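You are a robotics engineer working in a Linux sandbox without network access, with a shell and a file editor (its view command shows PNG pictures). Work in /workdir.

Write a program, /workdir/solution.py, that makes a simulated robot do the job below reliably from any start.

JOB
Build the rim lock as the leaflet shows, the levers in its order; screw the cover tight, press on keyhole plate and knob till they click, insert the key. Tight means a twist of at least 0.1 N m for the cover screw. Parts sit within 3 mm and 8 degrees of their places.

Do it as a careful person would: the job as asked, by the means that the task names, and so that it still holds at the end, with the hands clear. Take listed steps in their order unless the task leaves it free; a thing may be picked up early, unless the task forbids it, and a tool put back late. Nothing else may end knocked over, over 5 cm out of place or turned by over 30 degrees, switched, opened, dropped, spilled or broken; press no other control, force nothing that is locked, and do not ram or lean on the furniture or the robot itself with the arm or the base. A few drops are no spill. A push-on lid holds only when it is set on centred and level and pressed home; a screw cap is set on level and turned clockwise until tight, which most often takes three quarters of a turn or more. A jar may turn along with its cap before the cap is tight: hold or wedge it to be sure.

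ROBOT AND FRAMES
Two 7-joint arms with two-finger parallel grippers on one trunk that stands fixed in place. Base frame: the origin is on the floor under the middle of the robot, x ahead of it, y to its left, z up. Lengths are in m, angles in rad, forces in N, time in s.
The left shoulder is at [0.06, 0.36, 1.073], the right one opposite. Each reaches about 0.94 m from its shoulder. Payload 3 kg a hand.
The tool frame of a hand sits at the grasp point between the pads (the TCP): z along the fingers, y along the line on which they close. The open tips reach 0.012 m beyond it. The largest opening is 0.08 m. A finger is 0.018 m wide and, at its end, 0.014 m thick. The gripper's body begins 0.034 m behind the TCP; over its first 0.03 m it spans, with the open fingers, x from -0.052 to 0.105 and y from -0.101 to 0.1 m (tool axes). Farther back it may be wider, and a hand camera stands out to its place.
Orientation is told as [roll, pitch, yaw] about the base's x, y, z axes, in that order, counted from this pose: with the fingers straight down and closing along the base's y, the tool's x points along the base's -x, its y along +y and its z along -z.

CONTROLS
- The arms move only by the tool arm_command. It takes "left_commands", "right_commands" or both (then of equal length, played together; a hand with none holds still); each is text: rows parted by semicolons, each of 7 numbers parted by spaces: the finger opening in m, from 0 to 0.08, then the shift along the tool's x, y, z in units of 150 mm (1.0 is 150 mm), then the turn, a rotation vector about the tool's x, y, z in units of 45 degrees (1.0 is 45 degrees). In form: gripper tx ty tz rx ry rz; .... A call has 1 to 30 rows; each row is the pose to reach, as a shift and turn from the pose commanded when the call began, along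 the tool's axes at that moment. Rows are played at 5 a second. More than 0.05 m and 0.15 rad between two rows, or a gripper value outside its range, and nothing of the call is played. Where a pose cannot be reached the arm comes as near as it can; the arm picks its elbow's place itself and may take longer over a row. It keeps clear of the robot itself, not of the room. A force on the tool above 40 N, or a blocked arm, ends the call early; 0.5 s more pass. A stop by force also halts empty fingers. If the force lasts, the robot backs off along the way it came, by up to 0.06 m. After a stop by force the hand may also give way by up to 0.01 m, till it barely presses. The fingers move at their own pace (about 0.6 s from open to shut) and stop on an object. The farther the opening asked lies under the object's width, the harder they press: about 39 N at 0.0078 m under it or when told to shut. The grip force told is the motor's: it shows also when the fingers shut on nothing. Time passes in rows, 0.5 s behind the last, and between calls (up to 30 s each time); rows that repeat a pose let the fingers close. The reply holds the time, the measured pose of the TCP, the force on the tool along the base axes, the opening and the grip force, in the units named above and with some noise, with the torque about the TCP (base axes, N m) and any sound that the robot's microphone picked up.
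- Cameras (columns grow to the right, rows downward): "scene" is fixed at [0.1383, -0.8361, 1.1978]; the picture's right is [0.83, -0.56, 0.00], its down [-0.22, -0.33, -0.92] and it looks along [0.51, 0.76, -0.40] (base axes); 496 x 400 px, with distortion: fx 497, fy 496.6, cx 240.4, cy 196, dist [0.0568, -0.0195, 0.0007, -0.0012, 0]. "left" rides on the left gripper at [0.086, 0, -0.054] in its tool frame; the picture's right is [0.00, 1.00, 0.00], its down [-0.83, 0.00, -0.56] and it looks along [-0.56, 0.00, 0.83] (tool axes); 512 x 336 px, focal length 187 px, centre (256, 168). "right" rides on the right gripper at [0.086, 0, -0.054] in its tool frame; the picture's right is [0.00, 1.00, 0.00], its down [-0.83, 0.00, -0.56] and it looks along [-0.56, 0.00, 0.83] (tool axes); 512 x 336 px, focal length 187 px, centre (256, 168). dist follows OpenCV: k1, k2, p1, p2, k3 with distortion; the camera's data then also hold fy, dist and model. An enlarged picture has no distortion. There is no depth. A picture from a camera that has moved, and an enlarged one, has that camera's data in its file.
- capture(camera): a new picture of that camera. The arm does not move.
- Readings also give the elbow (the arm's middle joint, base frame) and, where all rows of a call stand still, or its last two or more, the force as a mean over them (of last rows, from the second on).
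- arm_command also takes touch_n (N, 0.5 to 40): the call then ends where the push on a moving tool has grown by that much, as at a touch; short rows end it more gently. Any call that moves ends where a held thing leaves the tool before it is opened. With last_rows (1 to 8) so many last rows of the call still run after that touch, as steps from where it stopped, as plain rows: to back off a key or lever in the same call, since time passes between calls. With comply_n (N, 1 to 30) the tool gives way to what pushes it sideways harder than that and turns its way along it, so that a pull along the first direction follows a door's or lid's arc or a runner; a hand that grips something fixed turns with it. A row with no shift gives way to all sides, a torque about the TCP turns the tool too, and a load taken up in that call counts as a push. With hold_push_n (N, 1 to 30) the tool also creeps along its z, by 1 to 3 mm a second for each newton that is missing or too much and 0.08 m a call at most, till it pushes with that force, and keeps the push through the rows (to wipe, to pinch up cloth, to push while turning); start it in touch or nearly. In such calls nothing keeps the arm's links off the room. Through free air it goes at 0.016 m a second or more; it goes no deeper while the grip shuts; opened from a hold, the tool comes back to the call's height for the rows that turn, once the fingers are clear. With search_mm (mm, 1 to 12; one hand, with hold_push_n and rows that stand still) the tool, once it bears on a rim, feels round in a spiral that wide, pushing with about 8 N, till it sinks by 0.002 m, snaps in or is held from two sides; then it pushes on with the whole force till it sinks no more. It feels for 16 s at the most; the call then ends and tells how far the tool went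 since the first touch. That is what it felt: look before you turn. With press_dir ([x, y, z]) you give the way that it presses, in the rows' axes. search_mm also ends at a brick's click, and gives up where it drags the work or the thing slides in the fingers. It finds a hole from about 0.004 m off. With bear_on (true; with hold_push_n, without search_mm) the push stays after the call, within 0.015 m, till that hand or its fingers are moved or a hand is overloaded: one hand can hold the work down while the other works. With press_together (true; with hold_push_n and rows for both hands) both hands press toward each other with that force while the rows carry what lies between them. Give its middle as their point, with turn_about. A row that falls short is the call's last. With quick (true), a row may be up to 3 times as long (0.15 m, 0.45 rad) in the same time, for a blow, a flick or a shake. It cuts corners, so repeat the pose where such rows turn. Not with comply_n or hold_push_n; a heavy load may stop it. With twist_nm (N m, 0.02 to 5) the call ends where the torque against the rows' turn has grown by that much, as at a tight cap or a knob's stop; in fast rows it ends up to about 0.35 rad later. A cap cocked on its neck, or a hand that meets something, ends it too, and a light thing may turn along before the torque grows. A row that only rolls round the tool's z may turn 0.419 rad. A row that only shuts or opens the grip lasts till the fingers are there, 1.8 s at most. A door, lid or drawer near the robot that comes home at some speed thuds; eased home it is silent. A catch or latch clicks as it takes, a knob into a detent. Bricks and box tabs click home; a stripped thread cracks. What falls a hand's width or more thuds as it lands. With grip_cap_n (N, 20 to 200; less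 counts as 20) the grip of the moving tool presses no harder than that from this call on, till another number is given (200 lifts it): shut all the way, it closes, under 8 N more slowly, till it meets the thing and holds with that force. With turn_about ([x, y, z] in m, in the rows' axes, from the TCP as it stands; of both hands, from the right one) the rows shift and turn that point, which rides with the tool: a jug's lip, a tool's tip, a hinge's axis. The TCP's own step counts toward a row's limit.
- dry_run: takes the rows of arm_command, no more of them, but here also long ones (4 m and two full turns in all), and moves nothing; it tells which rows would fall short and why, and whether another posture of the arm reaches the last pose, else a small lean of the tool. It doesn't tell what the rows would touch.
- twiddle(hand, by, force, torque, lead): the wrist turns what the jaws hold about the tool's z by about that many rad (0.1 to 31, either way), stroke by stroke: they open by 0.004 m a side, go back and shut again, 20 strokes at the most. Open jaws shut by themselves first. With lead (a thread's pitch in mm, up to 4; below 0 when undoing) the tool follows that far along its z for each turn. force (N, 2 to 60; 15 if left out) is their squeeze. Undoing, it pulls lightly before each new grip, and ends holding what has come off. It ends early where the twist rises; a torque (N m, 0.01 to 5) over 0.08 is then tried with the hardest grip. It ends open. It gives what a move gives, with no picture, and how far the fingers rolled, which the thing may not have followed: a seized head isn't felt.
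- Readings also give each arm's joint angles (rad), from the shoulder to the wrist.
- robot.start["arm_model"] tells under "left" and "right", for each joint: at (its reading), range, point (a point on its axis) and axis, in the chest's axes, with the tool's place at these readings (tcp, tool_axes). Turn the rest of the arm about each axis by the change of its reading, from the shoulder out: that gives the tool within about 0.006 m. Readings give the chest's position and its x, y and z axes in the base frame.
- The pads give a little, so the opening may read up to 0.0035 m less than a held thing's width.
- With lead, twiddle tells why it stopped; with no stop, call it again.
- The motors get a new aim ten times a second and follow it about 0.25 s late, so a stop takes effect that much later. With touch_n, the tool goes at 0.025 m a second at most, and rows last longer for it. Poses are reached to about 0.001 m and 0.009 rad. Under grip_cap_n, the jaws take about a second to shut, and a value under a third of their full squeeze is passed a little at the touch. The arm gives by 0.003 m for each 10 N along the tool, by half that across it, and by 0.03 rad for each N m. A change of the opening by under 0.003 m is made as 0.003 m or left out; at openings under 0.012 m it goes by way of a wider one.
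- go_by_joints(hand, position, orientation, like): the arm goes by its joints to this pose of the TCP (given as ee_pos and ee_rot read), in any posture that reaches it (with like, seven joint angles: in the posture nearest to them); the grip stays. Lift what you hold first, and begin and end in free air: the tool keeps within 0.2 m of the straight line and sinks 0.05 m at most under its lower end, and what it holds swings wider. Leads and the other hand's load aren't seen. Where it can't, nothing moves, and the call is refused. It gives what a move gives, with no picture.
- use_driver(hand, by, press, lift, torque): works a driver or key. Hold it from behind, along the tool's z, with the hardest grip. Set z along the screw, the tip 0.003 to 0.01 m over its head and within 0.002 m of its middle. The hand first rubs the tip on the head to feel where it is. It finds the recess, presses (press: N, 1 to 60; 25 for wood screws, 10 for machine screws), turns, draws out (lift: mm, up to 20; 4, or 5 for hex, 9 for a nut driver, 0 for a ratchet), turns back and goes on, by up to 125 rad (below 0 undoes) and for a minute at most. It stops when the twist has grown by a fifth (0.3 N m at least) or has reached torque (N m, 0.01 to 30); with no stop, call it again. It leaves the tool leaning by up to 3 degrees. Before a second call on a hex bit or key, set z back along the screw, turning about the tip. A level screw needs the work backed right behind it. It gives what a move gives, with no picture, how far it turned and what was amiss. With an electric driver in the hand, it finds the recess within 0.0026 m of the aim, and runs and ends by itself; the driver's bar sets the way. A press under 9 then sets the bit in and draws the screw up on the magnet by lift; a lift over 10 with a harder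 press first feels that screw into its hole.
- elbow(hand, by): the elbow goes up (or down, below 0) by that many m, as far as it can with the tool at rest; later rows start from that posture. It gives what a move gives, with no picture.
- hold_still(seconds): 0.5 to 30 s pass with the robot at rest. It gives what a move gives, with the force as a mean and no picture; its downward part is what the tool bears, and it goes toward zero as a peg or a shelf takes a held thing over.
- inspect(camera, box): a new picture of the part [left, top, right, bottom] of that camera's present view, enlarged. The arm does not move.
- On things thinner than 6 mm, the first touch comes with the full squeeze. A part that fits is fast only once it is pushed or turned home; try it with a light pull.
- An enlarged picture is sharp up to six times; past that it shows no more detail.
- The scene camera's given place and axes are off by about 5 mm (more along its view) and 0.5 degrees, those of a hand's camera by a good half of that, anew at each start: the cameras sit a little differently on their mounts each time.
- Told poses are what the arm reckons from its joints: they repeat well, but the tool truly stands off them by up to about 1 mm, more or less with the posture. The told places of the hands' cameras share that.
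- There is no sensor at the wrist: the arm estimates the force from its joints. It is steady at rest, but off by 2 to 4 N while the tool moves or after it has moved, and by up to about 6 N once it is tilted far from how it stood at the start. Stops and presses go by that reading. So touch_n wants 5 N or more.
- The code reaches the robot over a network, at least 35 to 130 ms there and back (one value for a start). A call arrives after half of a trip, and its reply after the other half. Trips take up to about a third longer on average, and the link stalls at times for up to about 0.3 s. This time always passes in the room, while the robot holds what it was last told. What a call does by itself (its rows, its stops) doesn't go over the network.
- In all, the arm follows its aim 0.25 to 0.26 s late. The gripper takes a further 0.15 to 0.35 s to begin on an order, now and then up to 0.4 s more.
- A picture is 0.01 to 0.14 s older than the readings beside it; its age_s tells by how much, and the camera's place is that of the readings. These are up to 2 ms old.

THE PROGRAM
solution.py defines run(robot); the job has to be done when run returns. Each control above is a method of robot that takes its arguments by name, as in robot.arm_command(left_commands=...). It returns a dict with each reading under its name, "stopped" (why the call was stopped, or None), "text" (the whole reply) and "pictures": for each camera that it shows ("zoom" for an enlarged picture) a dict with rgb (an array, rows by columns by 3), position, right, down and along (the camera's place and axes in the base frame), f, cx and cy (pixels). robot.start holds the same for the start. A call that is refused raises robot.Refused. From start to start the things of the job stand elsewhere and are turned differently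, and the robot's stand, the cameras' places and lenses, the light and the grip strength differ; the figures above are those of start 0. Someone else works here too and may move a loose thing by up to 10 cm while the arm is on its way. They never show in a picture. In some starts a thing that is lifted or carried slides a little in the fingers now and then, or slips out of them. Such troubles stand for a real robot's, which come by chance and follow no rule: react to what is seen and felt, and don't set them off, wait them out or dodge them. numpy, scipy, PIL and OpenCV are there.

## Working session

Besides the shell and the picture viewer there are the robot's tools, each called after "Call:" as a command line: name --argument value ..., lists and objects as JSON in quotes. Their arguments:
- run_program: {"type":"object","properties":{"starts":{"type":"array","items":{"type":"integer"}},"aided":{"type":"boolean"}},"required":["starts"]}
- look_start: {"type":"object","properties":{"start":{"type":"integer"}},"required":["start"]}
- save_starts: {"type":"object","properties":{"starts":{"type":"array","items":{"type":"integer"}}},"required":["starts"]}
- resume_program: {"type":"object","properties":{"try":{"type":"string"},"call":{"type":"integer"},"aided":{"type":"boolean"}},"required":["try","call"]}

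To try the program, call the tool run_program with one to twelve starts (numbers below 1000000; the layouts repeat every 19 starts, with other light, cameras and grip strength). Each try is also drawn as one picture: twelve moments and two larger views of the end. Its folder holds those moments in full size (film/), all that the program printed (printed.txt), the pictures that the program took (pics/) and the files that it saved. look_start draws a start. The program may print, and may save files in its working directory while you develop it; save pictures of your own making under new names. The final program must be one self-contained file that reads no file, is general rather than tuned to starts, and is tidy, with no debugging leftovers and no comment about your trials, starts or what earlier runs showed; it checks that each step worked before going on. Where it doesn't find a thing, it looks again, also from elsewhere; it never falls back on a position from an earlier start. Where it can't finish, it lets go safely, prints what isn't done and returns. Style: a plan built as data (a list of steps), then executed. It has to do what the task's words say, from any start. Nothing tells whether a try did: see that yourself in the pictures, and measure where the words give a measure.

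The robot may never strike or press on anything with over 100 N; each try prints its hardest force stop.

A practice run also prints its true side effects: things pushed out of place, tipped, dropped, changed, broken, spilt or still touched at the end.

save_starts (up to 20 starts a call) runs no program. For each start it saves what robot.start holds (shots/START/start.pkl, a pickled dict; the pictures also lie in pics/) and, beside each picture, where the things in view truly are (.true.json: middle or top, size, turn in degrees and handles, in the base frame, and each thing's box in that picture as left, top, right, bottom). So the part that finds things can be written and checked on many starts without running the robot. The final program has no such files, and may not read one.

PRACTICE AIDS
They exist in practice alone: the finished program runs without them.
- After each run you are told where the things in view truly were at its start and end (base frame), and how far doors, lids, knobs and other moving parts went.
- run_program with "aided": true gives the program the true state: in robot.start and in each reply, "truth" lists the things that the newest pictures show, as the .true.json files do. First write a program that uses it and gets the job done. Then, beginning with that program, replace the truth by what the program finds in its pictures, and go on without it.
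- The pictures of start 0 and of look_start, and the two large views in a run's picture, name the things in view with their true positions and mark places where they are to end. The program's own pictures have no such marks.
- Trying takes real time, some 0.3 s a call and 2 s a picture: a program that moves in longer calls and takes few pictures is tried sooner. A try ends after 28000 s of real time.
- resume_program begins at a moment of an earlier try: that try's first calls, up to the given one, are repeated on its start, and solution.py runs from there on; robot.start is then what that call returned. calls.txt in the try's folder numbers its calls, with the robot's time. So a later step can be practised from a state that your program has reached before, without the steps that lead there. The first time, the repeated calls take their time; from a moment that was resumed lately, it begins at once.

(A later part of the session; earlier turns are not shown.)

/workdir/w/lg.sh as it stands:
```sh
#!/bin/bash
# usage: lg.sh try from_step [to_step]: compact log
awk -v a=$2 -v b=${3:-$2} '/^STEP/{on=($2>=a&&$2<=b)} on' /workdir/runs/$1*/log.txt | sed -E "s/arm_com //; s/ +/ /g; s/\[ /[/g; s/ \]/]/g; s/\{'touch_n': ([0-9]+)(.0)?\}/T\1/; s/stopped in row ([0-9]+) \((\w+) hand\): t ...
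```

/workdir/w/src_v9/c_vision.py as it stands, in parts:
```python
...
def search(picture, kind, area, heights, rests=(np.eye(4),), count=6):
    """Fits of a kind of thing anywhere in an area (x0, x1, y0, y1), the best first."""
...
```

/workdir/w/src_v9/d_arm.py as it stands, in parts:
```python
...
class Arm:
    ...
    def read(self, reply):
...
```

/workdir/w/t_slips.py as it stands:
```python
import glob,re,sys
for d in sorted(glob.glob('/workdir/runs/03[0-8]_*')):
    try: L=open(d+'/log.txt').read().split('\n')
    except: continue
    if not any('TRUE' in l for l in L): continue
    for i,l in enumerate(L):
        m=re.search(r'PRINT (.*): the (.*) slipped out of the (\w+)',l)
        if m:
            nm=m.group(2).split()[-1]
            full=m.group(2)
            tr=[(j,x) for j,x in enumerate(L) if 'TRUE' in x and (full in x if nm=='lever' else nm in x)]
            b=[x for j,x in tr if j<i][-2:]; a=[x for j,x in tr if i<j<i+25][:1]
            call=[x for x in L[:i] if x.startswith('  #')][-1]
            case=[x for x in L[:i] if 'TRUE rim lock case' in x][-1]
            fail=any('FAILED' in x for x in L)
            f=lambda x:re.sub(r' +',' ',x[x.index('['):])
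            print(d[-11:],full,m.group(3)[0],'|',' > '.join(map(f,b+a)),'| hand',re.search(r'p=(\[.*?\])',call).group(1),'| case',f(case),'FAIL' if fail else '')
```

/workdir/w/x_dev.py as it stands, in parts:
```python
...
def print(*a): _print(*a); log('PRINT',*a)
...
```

```bash
cd /workdir; grep -h -B3 -A3 -E "slipped" runs/041_start65/log.txt | cut -c1-250; grep TRUE runs/041_start65/log.txt | grep -E "green|board"; python3 - <<'EOF'
import re
s=open('/workdir/w/t_slips.py').read().replace("03[0-8]_*","041_*")
exec(s)
EOF
W=260 w/lg.sh 041_start69 27 | grep -v fit[0-9] | head -40
```

```text
  #372 arm_com r rows=1  p=[620.1 143.9 766.8] w=24.7 F=[ 0.   0.3 -0.6] t=606 left_mean force: [-0.05, 0.44, -0.86] | right_mean force: [0.05, 0.3, -0.76]
    TRUE green lever [682.  88. 753.] -98.0 18
  #373 arm_com r rows=13  p=[723.1  51.3 794.7] w=0.0 F=[ 0.6  0.1 -0.5] t=608 stopped in row 7 (right hand): the held thing left the tool; the commanded pose is now the measured one
PRINT fit lever 3: the green lever slipped out of the right hand
  #374 arm_com r rows=12  p=[704.9 -29.1 955.2] w=0.0 F=[ 2.1 -0.5 -1.1] t=611 left_mean force: [-0.42, 1.01, -0.15] | right_mean force: [1.56, -0.75, -1.25]
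  #375 arm_com r rows=1  p=[705.  -29.1 955.2] w=79.9 F=[ 2.  -0.5 -1.1] t=612 left_mean force: [-0.39, 0.91, -0.13] | right_mean force: [2.05, -0.5, -1.13]
  #383 arm_com r rows=14  p=[650.9  22.5 955.4] w=79.9 F=[ 1.4  0.  -1.9] t=616 left_mean force: [-0.17, 0.78, -0.02] | right_mean force: [1.36, 0.13, -1.63]
    TRUE green lever [619. 136. 757.] -95.0 0
    TRUE green lever [682.  88. 753.] -98.0 18
041_start65 green lever r | [619. 136. 757.] -95.0 0 > [682. 88. 753.] -98.0 18 | hand [723.1  51.3 794.7] | case [758. -94. 758.] -91.0 0 FAIL
041_start66 screwdriver l |  | hand [617.3 -64.6 878.8] | case [742. -64. 758.] -92.0 0 
041_start68 snib r | [ 832. -297. 758.] -90.0 0 > [ 836. -291. 758.] -103.0 0 | hand [ 819.5 -233.9  804.6] | case [743. -92. 758.] -82.0 0 
041_start68 knob r |  | hand [ 738.  -230.7  837.1] | case [743. -92. 758.] -82.0 0 
041_start69 green lever r | [613. 162. 757.] -93.0 0 > [681. 72. 741.] -96.0 180 | hand [690.2  19.8 793.5] | case [742. -62. 758.] -95.0 0 
041_start81 bolt l | [801. 122. 750.] -90.0 0 > [824. 116. 750.] -86.0 0 | hand [761.5  42.9 793.3] | case [ 764. -103. 758.] -94.0 0 
041_start81 bolt l | [824. 116. 750.] -86.0 0 > [796. 111. 750.] -74.0 0 | hand [775.8  37.4 796.9] | case [ 764. -103. 758.] -94.0 0 
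041_start81 green lever r | [625. 153. 757.] -97.0 0 > [708. 71. 746.] -96.0 8 | hand [752.6  23.2 791.9] | case [ 764. -103. 758.] -94.0 0 
041_start81 spindle r | [ 697. -239. 773.] -90.0 0 > [ 666. -243. 773.] -90.0 0 | hand [ 666.2 -243.7  849.6] | case [ 764. -103. 758.] -94.0 0 
041_start81 rose l | [641. 256. 752.] -97.0 0 > [659. 155. 756.] -77.0 15 | hand [674.2  64.  778.5] | case [ 764. -103. 758.] -94.0 0 
041_start81 rose r | [659. 155. 756.] -77.0 15 > [663. 145. 752.] -74.0 0 | hand [659.9 148.9 817.7] | case [ 764. -103. 758.] -94.0 0 
STEP 27 fit the key real 3462 cpu 123 {'arm_command': 2791, 'inspect': 242, 'capture': 5, 'hold_still': 3, 'use_driver': 266}
 #864 r r13 p=[661.2 -291.1 850.5] w=34.3 F=[0.1 -0.1 0.] t=1491
 #865 r r1 p=[661.3 -291. 850.5] w=30.2 F=[0.1 -0.1 0.1] t=1492
 #866 r r3 T12 p=[661.1 -291.2 844.1] w=30.2 F=[0.4 0.8 0.6] t=1493 
 #868 r r3 p=[654.4 -291.7 828.8] w=16.3 F=[1.2 0.3 0.4] t=1494 
 #869 r r10 T7 p=[655. -291.6 814.2] w=16.3 F=[0.2 -0.6 1.2] t=1497 
 #870 r r1 p=[655. -291.7 814.2] w=3.8 F=[0.2 -0.6 1.3] t=1499
 TRUE long door key [709. -76. 806.] -96.0 15
 #871 r r11 p=[705.4 -67.1 850.4] w=3.6 F=[0.2 -0.7 2.8] t=1501
 #872 r r3 T12 p=[706.2 -66.2 850.2] w=3.6 F=[-0.7 1.7 10.] t=1503 
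 #873 l r8 p=[549.3 116.7 850.4] w=79.9 F=[0.8 -0.5 -0.3] t=1505 
 #878 l r18 p=[582. 430.3 929.6] w=79.9 F=[-0.2 -0.7 -0.3] t=1512
 TRUE long door key [664. -291. 805.] -91.0 8
 #879 r r11 p=[654.5 -292.4 849.8] w=3.4 F=[-0.4 1.3 0.3] t=1515 
 TRUE long door key [665. -291. 786.] -91.0 6
 #880 r r7 T12 p=[656.1 -292. 831.4] w=3.1 F=[-0.4 0.8 1.1] t=1517 TOUCH@7
PRINT fit the key: the right arm was stopped on its way
 TRUE long door key [712. -68. 813.] -95.0 2
 #881 r r11 p=[707. -66.6 859.7] w=3.1 F=[0.9 0.4 16.5] t=1520 
 #882 r r4 T12 p=[708.8 -67.3 856.6] w=3.1 F=[1.1 -0.1 3.3] t=1521 TOUCH@4
PRINT fit the key: the right arm was stopped on its way
 TRUE long door key [709. -68. 813.] -95.0 2
 #883 r r7 p=[706.5 -67.6 856.7] w=3.4 F=[0.2 0.1 12.4] t=1524 
 #884 r r4 T12 p=[706.5 -67.4 856.8] w=3.1 F=[0.4 0.4 2.1] t=1525 TOUCH@4
PRINT fit the key: the right arm was stopped on its way
 TRUE long door key [707. -69. 805.] -95.0 3
 #885 r r8 p=[704.9 -68.7 849.2] w=3.1 F=[-0.5 1.4 -0.3] t=1527 
 TRUE long door key [707. -69. 802.] -95.0 4
 #886 r r2 T12 p=[705.4 -68.9 846.1] w=3.1 F=[-2. 0.5 0.5] t=1528 
 #887 l r17 p=[508.9 161.9 851.2] w=79.9 F=[-0.1 0.5 -0.4] t=1532 
 TRUE long door key [705. -68. 813.] -95.0 1
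 #892 r r2 p=[701.6 -68. 856.6] w=3.1 F=[1.3 0.2 -0.4] t=1537 
 TRUE long door key [706. -68. 818.] -95.0 1
 #897 r r2 p=[701.6 -68.4 861.8] w=3.1 F=[0.2 -0.6 -1.2] t=1540 
 TRUE long door key [705. -69. 815.] -95.0 1
 #902 r r3 p=[701.2 -69. 858.5] w=3.1 F=[0.9 0.5 0.1] t=1543 
 #903 r r3 p=[701.3 -67.7 857.7] w=3.1 F=[0.4 0.6 -0.1] t=1544 
 #904 r r3 p=[701.1 -67.8 859.1] w=3.1 F=[0.9 0.8 -0.3] t=1545 
 #905 r r3 p=[700.3 -68.6 858.2] w=3.1 F=[1.2 0.9 0.6] t=1546 
 #906 r r3 p=[701.5 -68.6 858.8] w=3.1 F=[1.5 -0.2 -0.6] t=1548 
```

```bash
cd /workdir; W=300 w/lg.sh 041_start71 20 | head -75; grep TRUE runs/041_start69/log.txt | grep green
```

```text
STEP 20 tighten the first screw real 2449 cpu 75 {'arm_command': 2164, 'inspect': 175, 'capture': 4}
 #640 r r18 p=[581.1 -429.5 930.3] w=19.4 F=[0.2 -1.4 1.2] t=1098
 #641 l r11 p=[608.4 -68.4 850.4] w=79.6 F=[-1.2 0.8 0.3] t=1101
 #642 l r1 p=[608.3 -68.4 850.4] w=37.4 F=[-1.4 0.7 0.5] t=1103
 #643 l r11 T12 p=[608.5 -69. 802.9] w=37.4 F=[-0.1 0.1 1.6] t=1106
 fit121 check screwdriver p=[592.89 52.25 746.14] yaw 6.6 tilt 86.4 share 0.70 n 49 d0=[-1.85 0.34 -5.77] [-0.01 0.1 0.01]
 fit122 check screwdriver p=[592.1 48.68 732.03] yaw 6.6 tilt 80.4 share 0.65 n 79 d0=[-3.04 -13.96 -3.2] [-6.03 0.47 -3.1]
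 #645 l r3 p=[605.5 -62.6 773.] w=37.4 F=[-0.6 0.3 0.6] t=1110
 #646 l r9 T7 p=[605.9 -63.3 759.8] w=37.4 F=[-1. 1. 0.7] t=1112
 #647 l r1 p=[606. -63.4 759.9] w=26.4 F=[-0.8 0.9 1.] t=1113
 #648 l r14 p=[635. -66.2 879.4] w=26.4 F=[-1.4 0.1 0.] t=1117
 #649 r r13 p=[636. -155.9 948.4] w=19.4 F=[1.4 -0.2 1.8] t=1120
 #650 r r1 p=[636. -156. 948.4] w=48.4 F=[1.3 -0.3 1.9] t=1121
 fit123 driver_in_hand screwdriver p=[635.21 16.98 798.31] yaw 1.1 tilt 50.1 share 0.58 n 137 d0=[-0.76 -2.78 1.36] [0.04 0.98 0.28]
 #653 r r2 p=[639.6 -152.1 940.] w=48.4 F=[0.7 -1.5 2.2] t=1123
 #654 r r11 T8 p=[639.1 -117.4 910.8] w=48.4 F=[2. -2.2 1.9] t=1126
 #655 r r1 p=[639.2 -117.5 910.9] w=29.0 F=[2. -2.2 2.1] t=1128
 #656 l r1 p=[635.1 -66.2 879.5] w=50.4 F=[-1.7 -0.6 0.8] t=1129
 #657 l r6 p=[634.7 -8.5 920.6] w=50.4 F=[-1.9 -0.3 -0.5] t=1130
 #658 hold_st r r1 {'seconds': 0.5} p=[639.2 -117.5 910.6] w=29.0 F=[2. -2.3 1.9] t=1132
 #659 l r20 p=[587.2 366.1 931.] w=50.4 F=[0. 0.9 0.1] t=1136
 #660 l r6 p=[578.9 428.2 931.3] w=50.4 F=[-0.8 0. 0.3] t=1138
 #661 r r14 p=[729.4 -129.6 965.5] w=29.0 F=[-0.9 -1.4 -0.7] t=1141
 #662 l r18 p=[574. 52.6 851.2] w=50.4 F=[-0.6 0.7 -0.1] t=1146
 #663 l r1 p=[573.9 52.6 851.] w=80.1 F=[-0.3 0.8 0.1] t=1147
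 fit124 view_lock closed p=[769.44 -77.12 742.86] yaw -88.6 tilt 0.4 share 0.78 n 403 d0=[0.27 1.72 0.16] [0.06 -0.09 0.02]
 fit125 view_lock closed p=[763.76 -70.8 742.78] yaw -87.6 tilt 0.6 share 0.48 n 320 d0=[-6.45 -5.52 -0.05] [-0.13 0.49 1.]
 fit126 driver_in_hand screwdriver p=[729.55 -127.97 793.57] yaw 0.1 tilt 0.7 share 0.69 n 71 d0=[0.67 1.37 3.85] [0.37 -0.3 0.02]
 fit127 measure_screw screw p=[729.49 -129.89 758.53] yaw -88.6 tilt 0.2 share 0.66 n 71 d0=[0.1 -0.57 0.03] [-0.18 -0.13 0.]
 #668 r r3 p=[730.9 -131.3 954.1] w=29.0 F=[0.1 -0.6 0.1] t=1150
 #669 r r3 p=[730.3 -131.3 951.2] w=29.0 F=[-0.3 -1.3 0.3] t=1151
 #670 r r3 p=[730.9 -130.9 951.3] w=29.0 F=[0.6 -0.7 0.8] t=1152
 #671 use_dri r r1 {'hand': 'right', 'by': 12.566370614359172, 'press': 10, 'lift': 4, 'torque': 0.25} p=[723.3 -128.9 941.3] w=29.0 F=[1.3 -1.4 0.2] t=1215 turned: 0.0 | stopped: the bit has found no recess
DRIVER stopped= the bit has found no recess {'t': 1215.0, 'stops so far': '1, the hardest at 40 N', 'turned': 0.0} [0.12, 0.27, 0.03] [-0.06 -1.83 145.19] real 364
TEXT turned: 0.0 | stopped: the bit has found no recess
 #672 r r4 p=[723.5 -128.8 960.9] w=29.0 F=[0.8 -0.5 -0.6] t=1216
 #673 r r20 p=[729.4 -131.1 961.] w=29.0 F=[0.3 -0.6 -0.3] t=1221
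 #674 r r7 p=[731.5 -131.9 961.8] w=29.0 F=[0.1 -1.2 -1.2] t=1223
 fit128 view_lock closed p=[769.46 -77.38 742.63] yaw -88.5 tilt 0.4 share 0.77 n 401 d0=[0.27 0.02 -0.24] [0.01 -0.06 0.03]
 fit129 view_lock closed p=[764.71 -72.38 741.96] yaw -88.0 tilt 0.3 share 0.48 n 319 d0=[-5.12 -4.63 -0.63] [-0.39 0.35 0.51]
 fit130 driver_in_hand screwdriver p=[730.12 -130.51 789.59] yaw 0.2 tilt 0.5 share 0.68 n 76 d0=[-0.28 -0.37 0.15] [-0.07 -0.01 0.01]
 fit131 measure_screw screw p=[729.89 -129.96 758.38] yaw -88.5 tilt 0.1 share 0.65 n 66 d0=[-0.1 -0.21 0.07] [-0.35 -0.1 0.]
PRINT tighten the first screw: the first screw is not tight yet
 #679 r r6 p=[731.5 -131.9 961.7] w=29.0 F=[0. -1. -1.3] t=1227
 fit132 view_lock closed p=[769.49 -77.35 742.63] yaw -88.5 tilt 0.4 share 0.77 n 401 d0=[-0.04 0.03 0.] [0.02 -0.03 0.02]
 fit133 view_lock closed p=[764.84 -73.23 741.73] yaw -88.4 tilt 0.4 share 0.52 n 347 d0=[-4.23 -4.55 -0.86] [-0.45 0.45 0.1]
 fit134 driver_in_hand screwdriver p=[731. -130.5 789.68] yaw 0.2 tilt 0.5 share 0.74 n 81 d0=[0.89 -0. 0.1] [-0. -0.21 -0.]
 fit135 measure_screw screw p=[729.74 -128.81 758.85] yaw -88.5 tilt 0.2 share 0.59 n 64 d0=[-1.22 -0.37 0.53] [-0.25 -0.09 0.]
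 #684 r r2 p=[730.9 -131.1 954.9] w=29.0 F=[1.2 -0.9 -0.7] t=1230
 #685 r r3 p=[730.7 -131.5 952.2] w=29.0 F=[0.3 -1. -0.5] t=1231
 #686 r r3 p=[730.6 -131.7 951.7] w=29.0 F=[-0.4 -1.3 -0.1] t=1232
 #687 r r3 p=[730.6 -131. 951.8] w=29.0 F=[0.1 -0.7 -0.9] t=1233
 #688 use_dri r r1 {'hand': 'right', 'by': 14.713092032922422, 'press': 10, 'lift': 4, 'torque': 0.25} p=[725.2 -130.6 941.3] w=29.0 F=[1.1 -0.8 0.4] t=1296 turned: 0.0 | stopped: the bit has found no recess
DRIVER stopped= the bit has found no recess {'t': 1296.0, 'stops so far': '1, the hardest at 40 N', 'turned': 0.0} [-0.07, 0.12, 0.02] [-0.06 -1.66 144.61] real 394
TEXT turned: 0.0 | stopped: the bit has found no recess
 #689 r r4 p=[725.1 -130.3 961.4] w=29.0 F=[0.5 -1.1 -1.4] t=1297
 #690 r r20 p=[728.9 -131.1 962.3] w=29.0 F=[0.9 -2.1 0.2] t=1302
 #691 r r6 p=[730.6 -129.8 961.7] w=29.0 F=[-0.9 -2.6 -1.] t=1304
 fit136 view_lock closed p=[769.46 -77.31 742.56] yaw -88.5 tilt 0.4 share 0.78 n 408 d0=[-0.04 -0.03 -0.07] [-0.02 -0.04 0.05]
 fit137 view_lock closed p=[764.85 -72.19 742.06] yaw -87.8 tilt 0.4 share 0.48 n 324 d0=[-5.24 -4.48 -0.46] [-0.28 0.47 0.7]
 fit138 driver_in_hand screwdriver p=[729.63 -128.7 789.7] yaw -0.0 tilt 0.5 share 0.67 n 74 d0=[-0.97 -0.05 0.02] [0.01 0.24 0.02]
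 fit139 measure_screw screw p=[729.85 -130. 758.4] yaw -88.5 tilt 0.3 share 0.59 n 60 d0=[-0.01 -0.32 -0.12] [-0.11 -0.11 0.]
PRINT tighten the first screw: the first screw is not tight yet
 #696 r r6 p=[731.1 -131.3 961.3] w=29.0 F=[-0.3 -2.2 -1.3] t=1307
 fit140 view_lock closed p=[769.47 -77.32 742.82] yaw -88.4 tilt 0.4 share 0.77 n 400 d0=[0.01 0.01 0.26] [0.02 -0.01 0.03]
 fit141 view_lock closed p=[764.69 -71.9 742.23] yaw -87.7 tilt 0.4 share 0.46 n 305 d0=[-5.55 -4.63 -0.55] [-0.24 0.52 0.75]
 fit142 driver_in_hand screwdriver p=[730.38 -130.21 789.63] yaw 0.0 tilt 0.6 share 0.72 n 80 d0=[0.27 -0.07 0.] [-0.04 -0.16 0.02]
 fit143 measure_screw screw p=[729.82 -130.05 758.66] yaw -88.4 tilt 0.4 share 0.63 n 64 d0=[0.01 -0.38 0.1] [-0.06 -0.15 0.]
 #701 r r2 p=[730.8 -131. 954.7] w=29.0 F=[-0.4 -1.6 0.3] t=1310
 #702 r r3 p=[730.7 -132.2 951.1] w=29.0 F=[0.8 -0.6 0.] t=1312
 #703 r r3 p=[731.1 -131.2 951.4] w=29.0 F=[-0.2 -1.2 0.4] t=1313
 #704 use_dri r r1 {'hand': 'right', 'by': 12.56722019782659, 'press': 10, 'lift': 4, 'torque': 0.25} p=[723.3 -125.6 941.3] w=29.0 F=[0.2 -1.5 0.7] t=1376 turned: 0.0 | stopped: the bit has found no recess
DRIVER stopped= the bit has found no recess {'t': 1375.5, 'stops so far': '1, the hardest at 40 N', 'turned': 0.0} [-0.01, 0.16, -0.05] [-0.17 -1.78 95.57] real 319
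TEXT turned: 0.0 | stopped: the bit has found no recess
 #705 r r4 p=[723. -125.8 960.9] w=29.0 F=[0.2 -1.4 -1.1] t=1377
    TRUE green lever [613. 162. 757.] -93.0 0
    TRUE green lever [681.  72. 741.] -96.0 180
    TRUE green lever [729. -65. 784.] -95.0 180
    TRUE green lever [729. -65. 780.] -95.0 180
    TRUE green lever [728. -65. 756.] -94.0 180
```

```bash
cd /workdir; for d in runs/041_* runs/038_*; do echo "== $d"; W=330 w/lg.sh $(basename $d) 20 21 | grep -E "use_dri|DRIVER|driver_in_hand|measure_screw|T?#[0-9]+ r r3 " | grep -B5 -A1 use_dri | python3 -c "
import sys,re
L=sys.stdin.read().split('\n'); dr=sc=at=None
for l in L:
    if 'driver_in_hand' in l: dr=re.search(r'p=(\[.*?\]).*tilt (\S+) share (\S+)',l).groups()
    elif 'measure_screw' in l: sc=re.search(r'p=(\[.*?\])',l).group(1)
    elif ' r3 ' in l: at=re.search(r'p=(\[.*?\])',l).group(1)
    elif 'use_dri' in l: print(' screw',sc,'drv',dr,'tcp',at,'end',re.search(r'p=(\[.*?\])',l).group(1),l[l.index('turned'):][:70])
" | head -5; done
```

```text
== runs/041_start64
 screw [704.68 -138.67 758.2] drv ('[702.37 -135.44 793.43]', '1.0', '0.65') tcp [706.7 -139.5 950.5] end [702.5 -138.6 941.6] turned: 0.611 | stopped: the twist has grown
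== runs/041_start65
 screw [717.56 -142.61 758.07] drv ('[714.51 -141.51 794.32]', '0.6', '0.71') tcp [720.9 -141.9 949.4] end [713.8 -140.3 940.2] turned: 1.71 | stopped: the twist has grown
== runs/041_start66
 screw [699.94 -115.89 757.88] drv ('[701.65 -116.02 794.57]', '0.4', '0.63') tcp [701.3 -114.6 951.3] end [700.2 -115.4 942.3] turned: 0.087 | stopped: the twist has grown
== runs/041_start67
 screw [739.83 -139.28 757.95] drv ('[738.24 -139.72 793.71]', '0.5', '0.65') tcp [741.6 -137.4 951.4] end [732.6 -140.1 941.6] turned: 0.0 | stopped: the bit has found no recess
 screw [739.66 -139.3 758.1] drv ('[739.84 -138.11 789.1]', '1.0', '0.64') tcp [742.9 -139.2 951.1] end [732.6 -138.6 941.6] turned: 0.0 | stopped: the bit has found no recess
 screw [739.89 -139.35 757.87] drv ('[740.36 -138.94 788.5]', '1.1', '0.59') tcp [744.9 -139.2 951.] end [736.4 -142.7 942.5] turned: 0.646 | stopped: the twist has grown
== runs/041_start68
 screw [711.59 -151.03 757.81] drv ('[710.62 -145.92 793.05]', '0.7', '0.68') tcp [712.2 -152.1 949.8] end [709.5 -148. 941.8] turned: 0.07 | stopped: the twist has grown
== runs/041_start69
 screw [698.3 -110.13 758.53] drv None tcp [700.6 -112.3 951.3] end [697.2 -111. 941.8] turned: 0.087 | stopped: the twist has grown
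== runs/041_start70
 screw [717.95 -130.43 757.67] drv ('[717.52 -130.11 789.23]', '0.2', '0.70') tcp [718.2 -130.9 955.3] end [710. -130.2 945.5] turned: 0.0 | stopped: the bit has found no recess
 screw [718.01 -130.46 757.36] drv ('[716.89 -130.48 788.16]', '0.4', '0.68') tcp [718.9 -131. 954.6] end [712.8 -126.4 945.4] turned: 0.0 | stopped: the bit has found no recess
 screw [718.21 -130.41 757.61] drv ('[717.22 -130.76 788.4]', '0.7', '0.70') tcp [719.9 -131.4 955.2] end [712.6 -130.7 945.2] turned: 0.0 | stopped: the bit has found no recess
 screw [718.54 -130.49 757.52] drv ('[717.69 -130.11 788.28]', '0.8', '0.68') tcp [721.1 -131.5 955.5] end [712. -129.9 945.4] turned: 0.0 | stopped: the bit has found no recess
 screw [718.16 -130.56 757.45] drv ('[717.62 -130.48 788.6]', '1.6', '0.68') tcp [723.6 -132.2 955.1] end [718.2 -132.2 946.2] turned: 0.908 | stopped: the twist has grown
== runs/041_start71
 screw [729.49 -129.89 758.53] drv ('[729.55 -127.97 793.57]', '0.7', '0.69') tcp [730.9 -130.9 951.3] end [723.3 -128.9 941.3] turned: 0.0 | stopped: the bit has found no recess
 screw [729.74 -128.81 758.85] drv ('[731. -130.5 789.68]', '0.5', '0.74') tcp [730.6 -131. 951.8] end [725.2 -130.6 941.3] turned: 0.0 | stopped: the bit has found no recess
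 screw [729.82 -130.05 758.66] drv ('[730.38 -130.21 789.63]', '0.6', '0.72') tcp [731.1 -131.2 951.4] end [723.3 -125.6 941.3] turned: 0.0 | stopped: the bit has found no recess
 screw [729.78 -129.91 758.48] drv ('[730.19 -129.67 789.44]', '0.7', '0.71') tcp [731.3 -131.1 951.3] end [726.7 -129.2 941.1] turned: 0.0 | stopped: the bit has found no recess
 screw [730.1 -129.98 758.59] drv ('[730.16 -129.83 789.76]', '0.8', '0.69') tcp [731. -131.1 951.6] end [725.7 -126. 941.5] turned: 0.0 | stopped: the bit has found no recess
== runs/041_start79
 screw [707.64 -141.79 758.23] drv None tcp [708.8 -144.2 951.3] end [707.2 -141.7 942.7] turned: 0.087 | stopped: the twist has grown
== runs/041_start80
 screw [723.32 -143.39 758.17] drv ('[724.27 -142.87 787.83]', '0.4', '0.57') tcp [724.5 -142.3 957.2] end [723.8 -141.9 941.6] turned: 0.087 | stopped: the twist has grown
== runs/041_start81
 screw [719.75 -152.4 756.99] drv ('[721.22 -152.73 788.56]', '0.7', '0.71') tcp [715.3 -152.8 953.4] end [717.1 -152.9 945.] turned: 1.187 | stopped: the twist has grown
== runs/041_start82
 screw [703.93 -121.27 758.16] drv ('[702.96 -117.98 794.43]', '0.5', '0.65') tcp [706.8 -123.2 950.9] end [694.6 -115.5 940.4] turned: 4.032 | stopped: the bit has left its recess
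 screw [704.06 -121.45 757.83] drv ('[705.22 -120.62 789.52]', '0.4', '0.74') tcp [706.9 -122.2 950.4] end [703. -124.2 941.7] turned: 1.187 | stopped: the twist has grown
== runs/038_start48
 screw [743.94 -135.98 758.7] drv ('[741.91 -134.6 793.77]', '0.4', '0.57') tcp [747.1 -136.4 950.9] end [740.4 -135.9 942.3] turned: 0.593 | stopped: the twist has grown
== runs/038_start49
== runs/038_start50
 screw [694.51 -110.15 757.47] drv ('[696.78 -111.67 787.93]', '0.3', '0.65') tcp [693.4 -111.6 955.2] end [693.6 -111.2 946.2] turned: 1.134 | stopped: the twist has grown
== runs/038_start51
 screw [720.08 -130.65 757.69] drv None tcp [727.2 -129.5 951.7] end [719.1 -131.2 942.4] turned: 0.628 | stopped: the twist has grown
== runs/038_start52
 screw [725.18 -131.11 758.19] drv ('[723.81 -130.99 794.]', '0.4', '0.71') tcp [728.3 -132.1 952.6] end [726.1 -130.9 943.] turned: 0.087 | stopped: the twist has grown
== runs/038_start53
 screw [705.77 -115.78 757.31] drv None tcp [705.5 -116.6 950.2] end [706.2 -115.7 941.8] turned: 0.087 | stopped: the twist has grown
 screw [704.74 -114.51 757.25] drv None tcp [705.3 -116.3 950.8] end [705.4 -113.9 941.7] turned: 0.0 | stopped: the twist has grown
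 screw [705.04 -114.44 757.33] drv None tcp [704.9 -116.1 950.8] end [701.8 -114.3 941.8] turned: 1.414 | stopped: the twist has grown
== runs/038_start54
 screw [702.3 -131.23 757.83] drv ('[699.23 -128.07 790.61]', '0.5', '0.69') tcp [703.2 -131.1 953.6] end [698.7 -130.9 944.8] turned: 1.431 | stopped: the twist has grown
== runs/038_start55
 screw [708.04 -150.68 758.44] drv None tcp [709.5 -150.9 950.9] end [696.9 -153.3 945.1] turned: 8.43 | stopped: it turns freely and follows no thread
 screw [707.96 -150.67 758.66] drv ('[708.13 -150.46 789.97]', '0.7', '0.71') tcp [710.9 -151.1 950.8] end [709.7 -149.2 941.8] turned: 0.349 | stopped: the twist has grown
== runs/038_start56
 screw [714.57 -125.86 758.92] drv ('[711.76 -122.77 792.89]', '0.8', '0.63') tcp [717. -127.7 951.6] end [711.3 -125.3 943.2] turned: 1.361 | stopped: the twist has grown
 screw [715.67 -126.96 758.48] drv ('[714.91 -126.09 792.7]', '1.0', '0.59') tcp [718.1 -126.8 951.1] end [715.1 -125.1 942.8] turned: 0.0 | stopped: the twist has grown
 screw [714.78 -125.9 761.82] drv ('[714.96 -126.25 792.83]', '0.6', '0.59') tcp [717.8 -126.3 955.] end [714.4 -124.6 942.7] turned: 0.0 | stopped: the twist has grown
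 screw [714.75 -125.96 761.76] drv ('[714.96 -126.25 792.83]', '0.6', '0.59') tcp [717.1 -126.2 954.5] end [715.6 -125.4 942.9] turned: 0.0 | stopped: the twist has grown
 screw [714.82 -125.91 761.75] drv ('[715.08 -125.27 792.11]', '0.5', '0.71') tcp [717. -125.9 954.9] end [715.9 -126.1 942.7] turned: 0.0 | stopped: the twist has grown
== runs/038_start57
== runs/038_start58
 screw [699.16 -110.31 757.67] drv None tcp [701.9 -112.9 950.7] end [696.6 -109.3 940.7] turned: 1.676 | stopped: the twist has grown
== runs/038_start59
 screw [721.69 -156.32 761.11] drv ('[718.24 -156.72 788.8]', '0.9', '0.65') tcp [722.7 -154.4 957.7] end [719.5 -158.8 946.1] turned: 1.396 | stopped: the twist has grown
 screw [721.7 -156.24 760.94] drv ('[721.2 -155.51 791.85]', '1.0', '0.67') tcp [723.7 -154.3 957.2] end [722.7 -157.3 946.2] turned: 0.087 | stopped: the twist has grown
 screw [720.66 -156.07 761.27] drv ('[720.65 -155.83 791.63]', '1.2', '0.71') tcp [723.2 -155.2 957.8] end [724. -156.8 945.9] turned: 0.0 | stopped: the twist has grown
 screw [721.68 -156.26 758.15] drv ('[720.97 -155.64 792.05]', '1.4', '0.67') tcp [723.3 -154.8 955.4] end [722.2 -156.4 946.1] turned: 0.0 | stopped: the twist has grown
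 screw [720.82 -156.02 761.03] drv ('[721.13 -156.12 790.78]', '1.2', '0.63') tcp [723.1 -155.6 957.8] end [721.7 -156.2 946.2] turned: 0.0 | stopped: the twist has grownTraceback (most recent call last):
  File "<string>", line 8, in <module>
    elif 'use_dri' in l: print(' screw',sc,'drv',dr,'tcp',at,'end',re.search(r'p=(\[.*?\])',l).group(1),l[l.index('turned'):][:70])
                                                                   ^^^^^^^^^^^^^^^^^^^^^^^^^^^^^^^^^
AttributeError: 'NoneType' object has no attribute 'group'
Traceback (most recent call last):
  File "<string>", line 8, in <module>
    elif 'use_dri' in l: print(' screw',sc,'drv',dr,'tcp',at,'end',re.search(r'p=(\[.*?\])',l).group(1),l[l.index('turned'):][:70])
                                                                   ^^^^^^^^^^^^^^^^^^^^^^^^^^^^^^^^^
AttributeError: 'NoneType' object has no attribute 'group'
Traceback (most recent call last):
  File "<string>", line 8, in <module>
    elif 'use_dri' in l: print(' screw',sc,'drv',dr,'tcp',at,'end',re.search(r'p=(\[.*?\])',l).group(1),l[l.index('turned'):][:70])
                                                                   ^^^^^^^^^^^^^^^^^^^^^^^^^^^^^^^^^
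AttributeError: 'NoneType' object has no attribute 'group'
Traceback (most recent call last):
  File "<string>", line 8, in <module>
    elif 'use_dri' in l: print(' screw',sc,'drv',dr,'tcp',at,'end',re.search(r'p=(\[.*?\])',l).group(1),l[l.index('turned'):][:70])
                                                                   ^^^^^^^^^^^^^^^^^^^^^^^^^^^^^^^^^
AttributeError: 'NoneType' object has no attribute 'group'
Traceback (most recent call last):
  File "<string>", line 8, in <module>
    elif 'use_dri' in l: print(' screw',sc,'drv',dr,'tcp',at,'end',re.search(r'p=(\[.*?\])',l).group(1),l[l.index('turned'):][:70])
                                                                   ^^^^^^^^^^^^^^^^^^^^^^^^^^^^^^^^^
AttributeError: 'NoneType' object has no attribute 'group'
Traceback (most recent call last):
  File "<string>", line 8, in <module>
    elif 'use_dri' in l: print(' screw',sc,'drv',dr,'tcp',at,'end',re.search(r'p=(\[.*?\])',l).group(1),l[l.index('turned'):][:70])
                                                                   ^^^^^^^^^^^^^^^^^^^^^^^^^^^^^^^^^
AttributeError: 'NoneType' object has no attribute 'group'
Traceback (most recent call last):
  File "<string>", line 8, in <module>
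    elif 'use_dri' in l: print(' screw',sc,'drv',dr,'tcp',at,'end',re.search(r'p=(\[.*?\])',l).group(1),l[l.index('turned'):][:70])
                                                                   ^^^^^^^^^^^^^^^^^^^^^^^^^^^^^^^^^
AttributeError: 'NoneType' object has no attribute 'group'
Traceback (most recent call last):
  File "<string>", line 8, in <module>
    elif 'use_dri' in l: print(' screw',sc,'drv',dr,'tcp',at,'end',re.search(r'p=(\[.*?\])',l).group(1),l[l.index('turned'):][:70])
                                                                   ^^^^^^^^^^^^^^^^^^^^^^^^^^^^^^^^^
AttributeError: 'NoneType' object has no attribute 'group'
Traceback (most recent call last):
  File "<string>", line 8, in <module>
    elif 'use_dri' in l: print(' screw',sc,'drv',dr,'tcp',at,'end',re.search(r'p=(\[.*?\])',l).group(1),l[l.index('turned'):][:70])
                                                                   ^^^^^^^^^^^^^^^^^^^^^^^^^^^^^^^^^
AttributeError: 'NoneType' object has no attribute 'group'
Traceback (most recent call last):
  File "<string>", line 8, in <module>
    elif 'use_dri' in l: print(' screw',sc,'drv',dr,'tcp',at,'end',re.search(r'p=(\[.*?\])',l).group(1),l[l.index('turned'):][:70])
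                                                                   ^^^^^^^^^^^^^^^^^^^^^^^^^^^^^^^^^
AttributeError: 'NoneType' object has no attribute 'group'
Traceback (most recent call last):
  File "<string>", line 8, in <module>
    elif 'use_dri' in l: print(' screw',sc,'drv',dr,'tcp',at,'end',re.search(r'p=(\[.*?\])',l).group(1),l[l.index('turned'):][:70])
                                                                   ^^^^^^^^^^^^^^^^^^^^^^^^^^^^^^^^^
AttributeError: 'NoneType' object has no attribute 'group'
Traceback (most recent call last):
  File "<string>", line 8, in <module>
    elif 'use_dri' in l: print(' screw',sc,'drv',dr,'tcp',at,'end',re.search(r'p=(\[.*?\])',l).group(1),l[l.index('turned'):][:70])
                                                                   ^^^^^^^^^^^^^^^^^^^^^^^^^^^^^^^^^
AttributeError: 'NoneType' object has no attribute 'group'
Traceback (most recent call last):
  File "<string>", line 8, in <module>
    elif 'use_dri' in l: print(' screw',sc,'drv',dr,'tcp',at,'end',re.search(r'p=(\[.*?\])',l).group(1),l[l.index('turned'):][:70])
                                                                   ^^^^^^^^^^^^^^^^^^^^^^^^^^^^^^^^^
AttributeError: 'NoneType' object has no attribute 'group'
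Traceback (most recent call last):
  File "<string>", line 8, in <module>
    elif 'use_dri' in l: print(' screw',sc,'drv',dr,'tcp',at,'end',re.search(r'p=(\[.*?\])',l).group(1),l[l.index('turned'):][:70])
                                                                   ^^^^^^^^^^^^^^^^^^^^^^^^^^^^^^^^^
AttributeError: 'NoneType' object has no attribute 'group'
Traceback (most recent call last):
  File "<string>", line 8, in <module>
    elif 'use_dri' in l: print(' screw',sc,'drv',dr,'tcp',at,'end',re.search(r'p=(\[.*?\])',l).group(1),l[l.index('turned'):][:70])
                                                                   ^^^^^^^^^^^^^^^^^^^^^^^^^^^^^^^^^
AttributeError: 'NoneType' object has no attribute 'group'
Traceback (most recent call last):
  File "<string>", line 8, in <module>
    elif 'use_dri' in l: print(' screw',sc,'drv',dr,'tcp',at,'end',re.search(r'p=(\[.*?\])',l).group(1),l[l.index('turned'):][:70])
                                                                   ^^^^^^^^^^^^^^^^^^^^^^^^^^^^^^^^^
AttributeError: 'NoneType' object has no attribute 'group'
Traceback (most recent call last):
  File "<string>", line 8, in <module>
    elif 'use_dri' in l: print(' screw',sc,'drv',dr,'tcp',at,'end',re.search(r'p=(\[.*?\])',l).group(1),l[l.index('turned'):][:70])
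                                                                   ^^^^^^^^^^^^^^^^^^^^^^^^^^^^^^^^^
AttributeError: 'NoneType' object has no attribute 'group'
Traceback (most recent call last):
  File "<string>", line 8, in <module>
    elif 'use_dri' in l: print(' screw',sc,'drv',dr,'tcp',at,'end',re.search(r'p=(\[.*?\])',l).group(1),l[l.index('turned'):][:70])
                                                                   ^^^^^^^^^^^^^^^^^^^^^^^^^^^^^^^^^
AttributeError: 'NoneType' object has no attribute 'group'
Traceback (most recent call last):
  File "<string>", line 8, in <module>
    elif 'use_dri' in l: print(' screw',sc,'drv',dr,'tcp',at,'end',re.search(r'p=(\[.*?\])',l).group(1),l[l.index('turned'):][:70])
                                                                   ^^^^^^^^^^^^^^^^^^^^^^^^^^^^^^^^^
AttributeError: 'NoneType' object has no attribute 'group'
Traceback (most recent call last):
  File "<string>", line 8, in <module>
    elif 'use_dri' in l: print(' screw',sc,'drv',dr,'tcp',at,'end',re.search(r'p=(\[.*?\])',l).group(1),l[l.index('turned'):][:70])
                                                                   ^^^^^^^^^^^^^^^^^^^^^^^^^^^^^^^^^
AttributeError: 'NoneType' object has no attribute 'group'
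Traceback (most recent call last):
  File "<string>", line 8, in <module>
    elif 'use_dri' in l: print(' screw',sc,'drv',dr,'tcp',at,'end',re.search(r'p=(\[.*?\])',l).group(1),l[l.index('turned'):][:70])
                                                                   ^^^^^^^^^^^^^^^^^^^^^^^^^^^^^^^^^
AttributeError: 'NoneType' object has no attribute 'group'
Traceback (most recent call last):
  File "<string>", line 8, in <module>
    elif 'use_dri' in l: print(' screw',sc,'drv',dr,'tcp',at,'end',re.search(r'p=(\[.*?\])',l).group(1),l[l.index('turned'):][:70])
                                                                   ^^^^^^^^^^^^^^^^^^^^^^^^^^^^^^^^^
AttributeError: 'NoneType' object has no attribute 'group'
```

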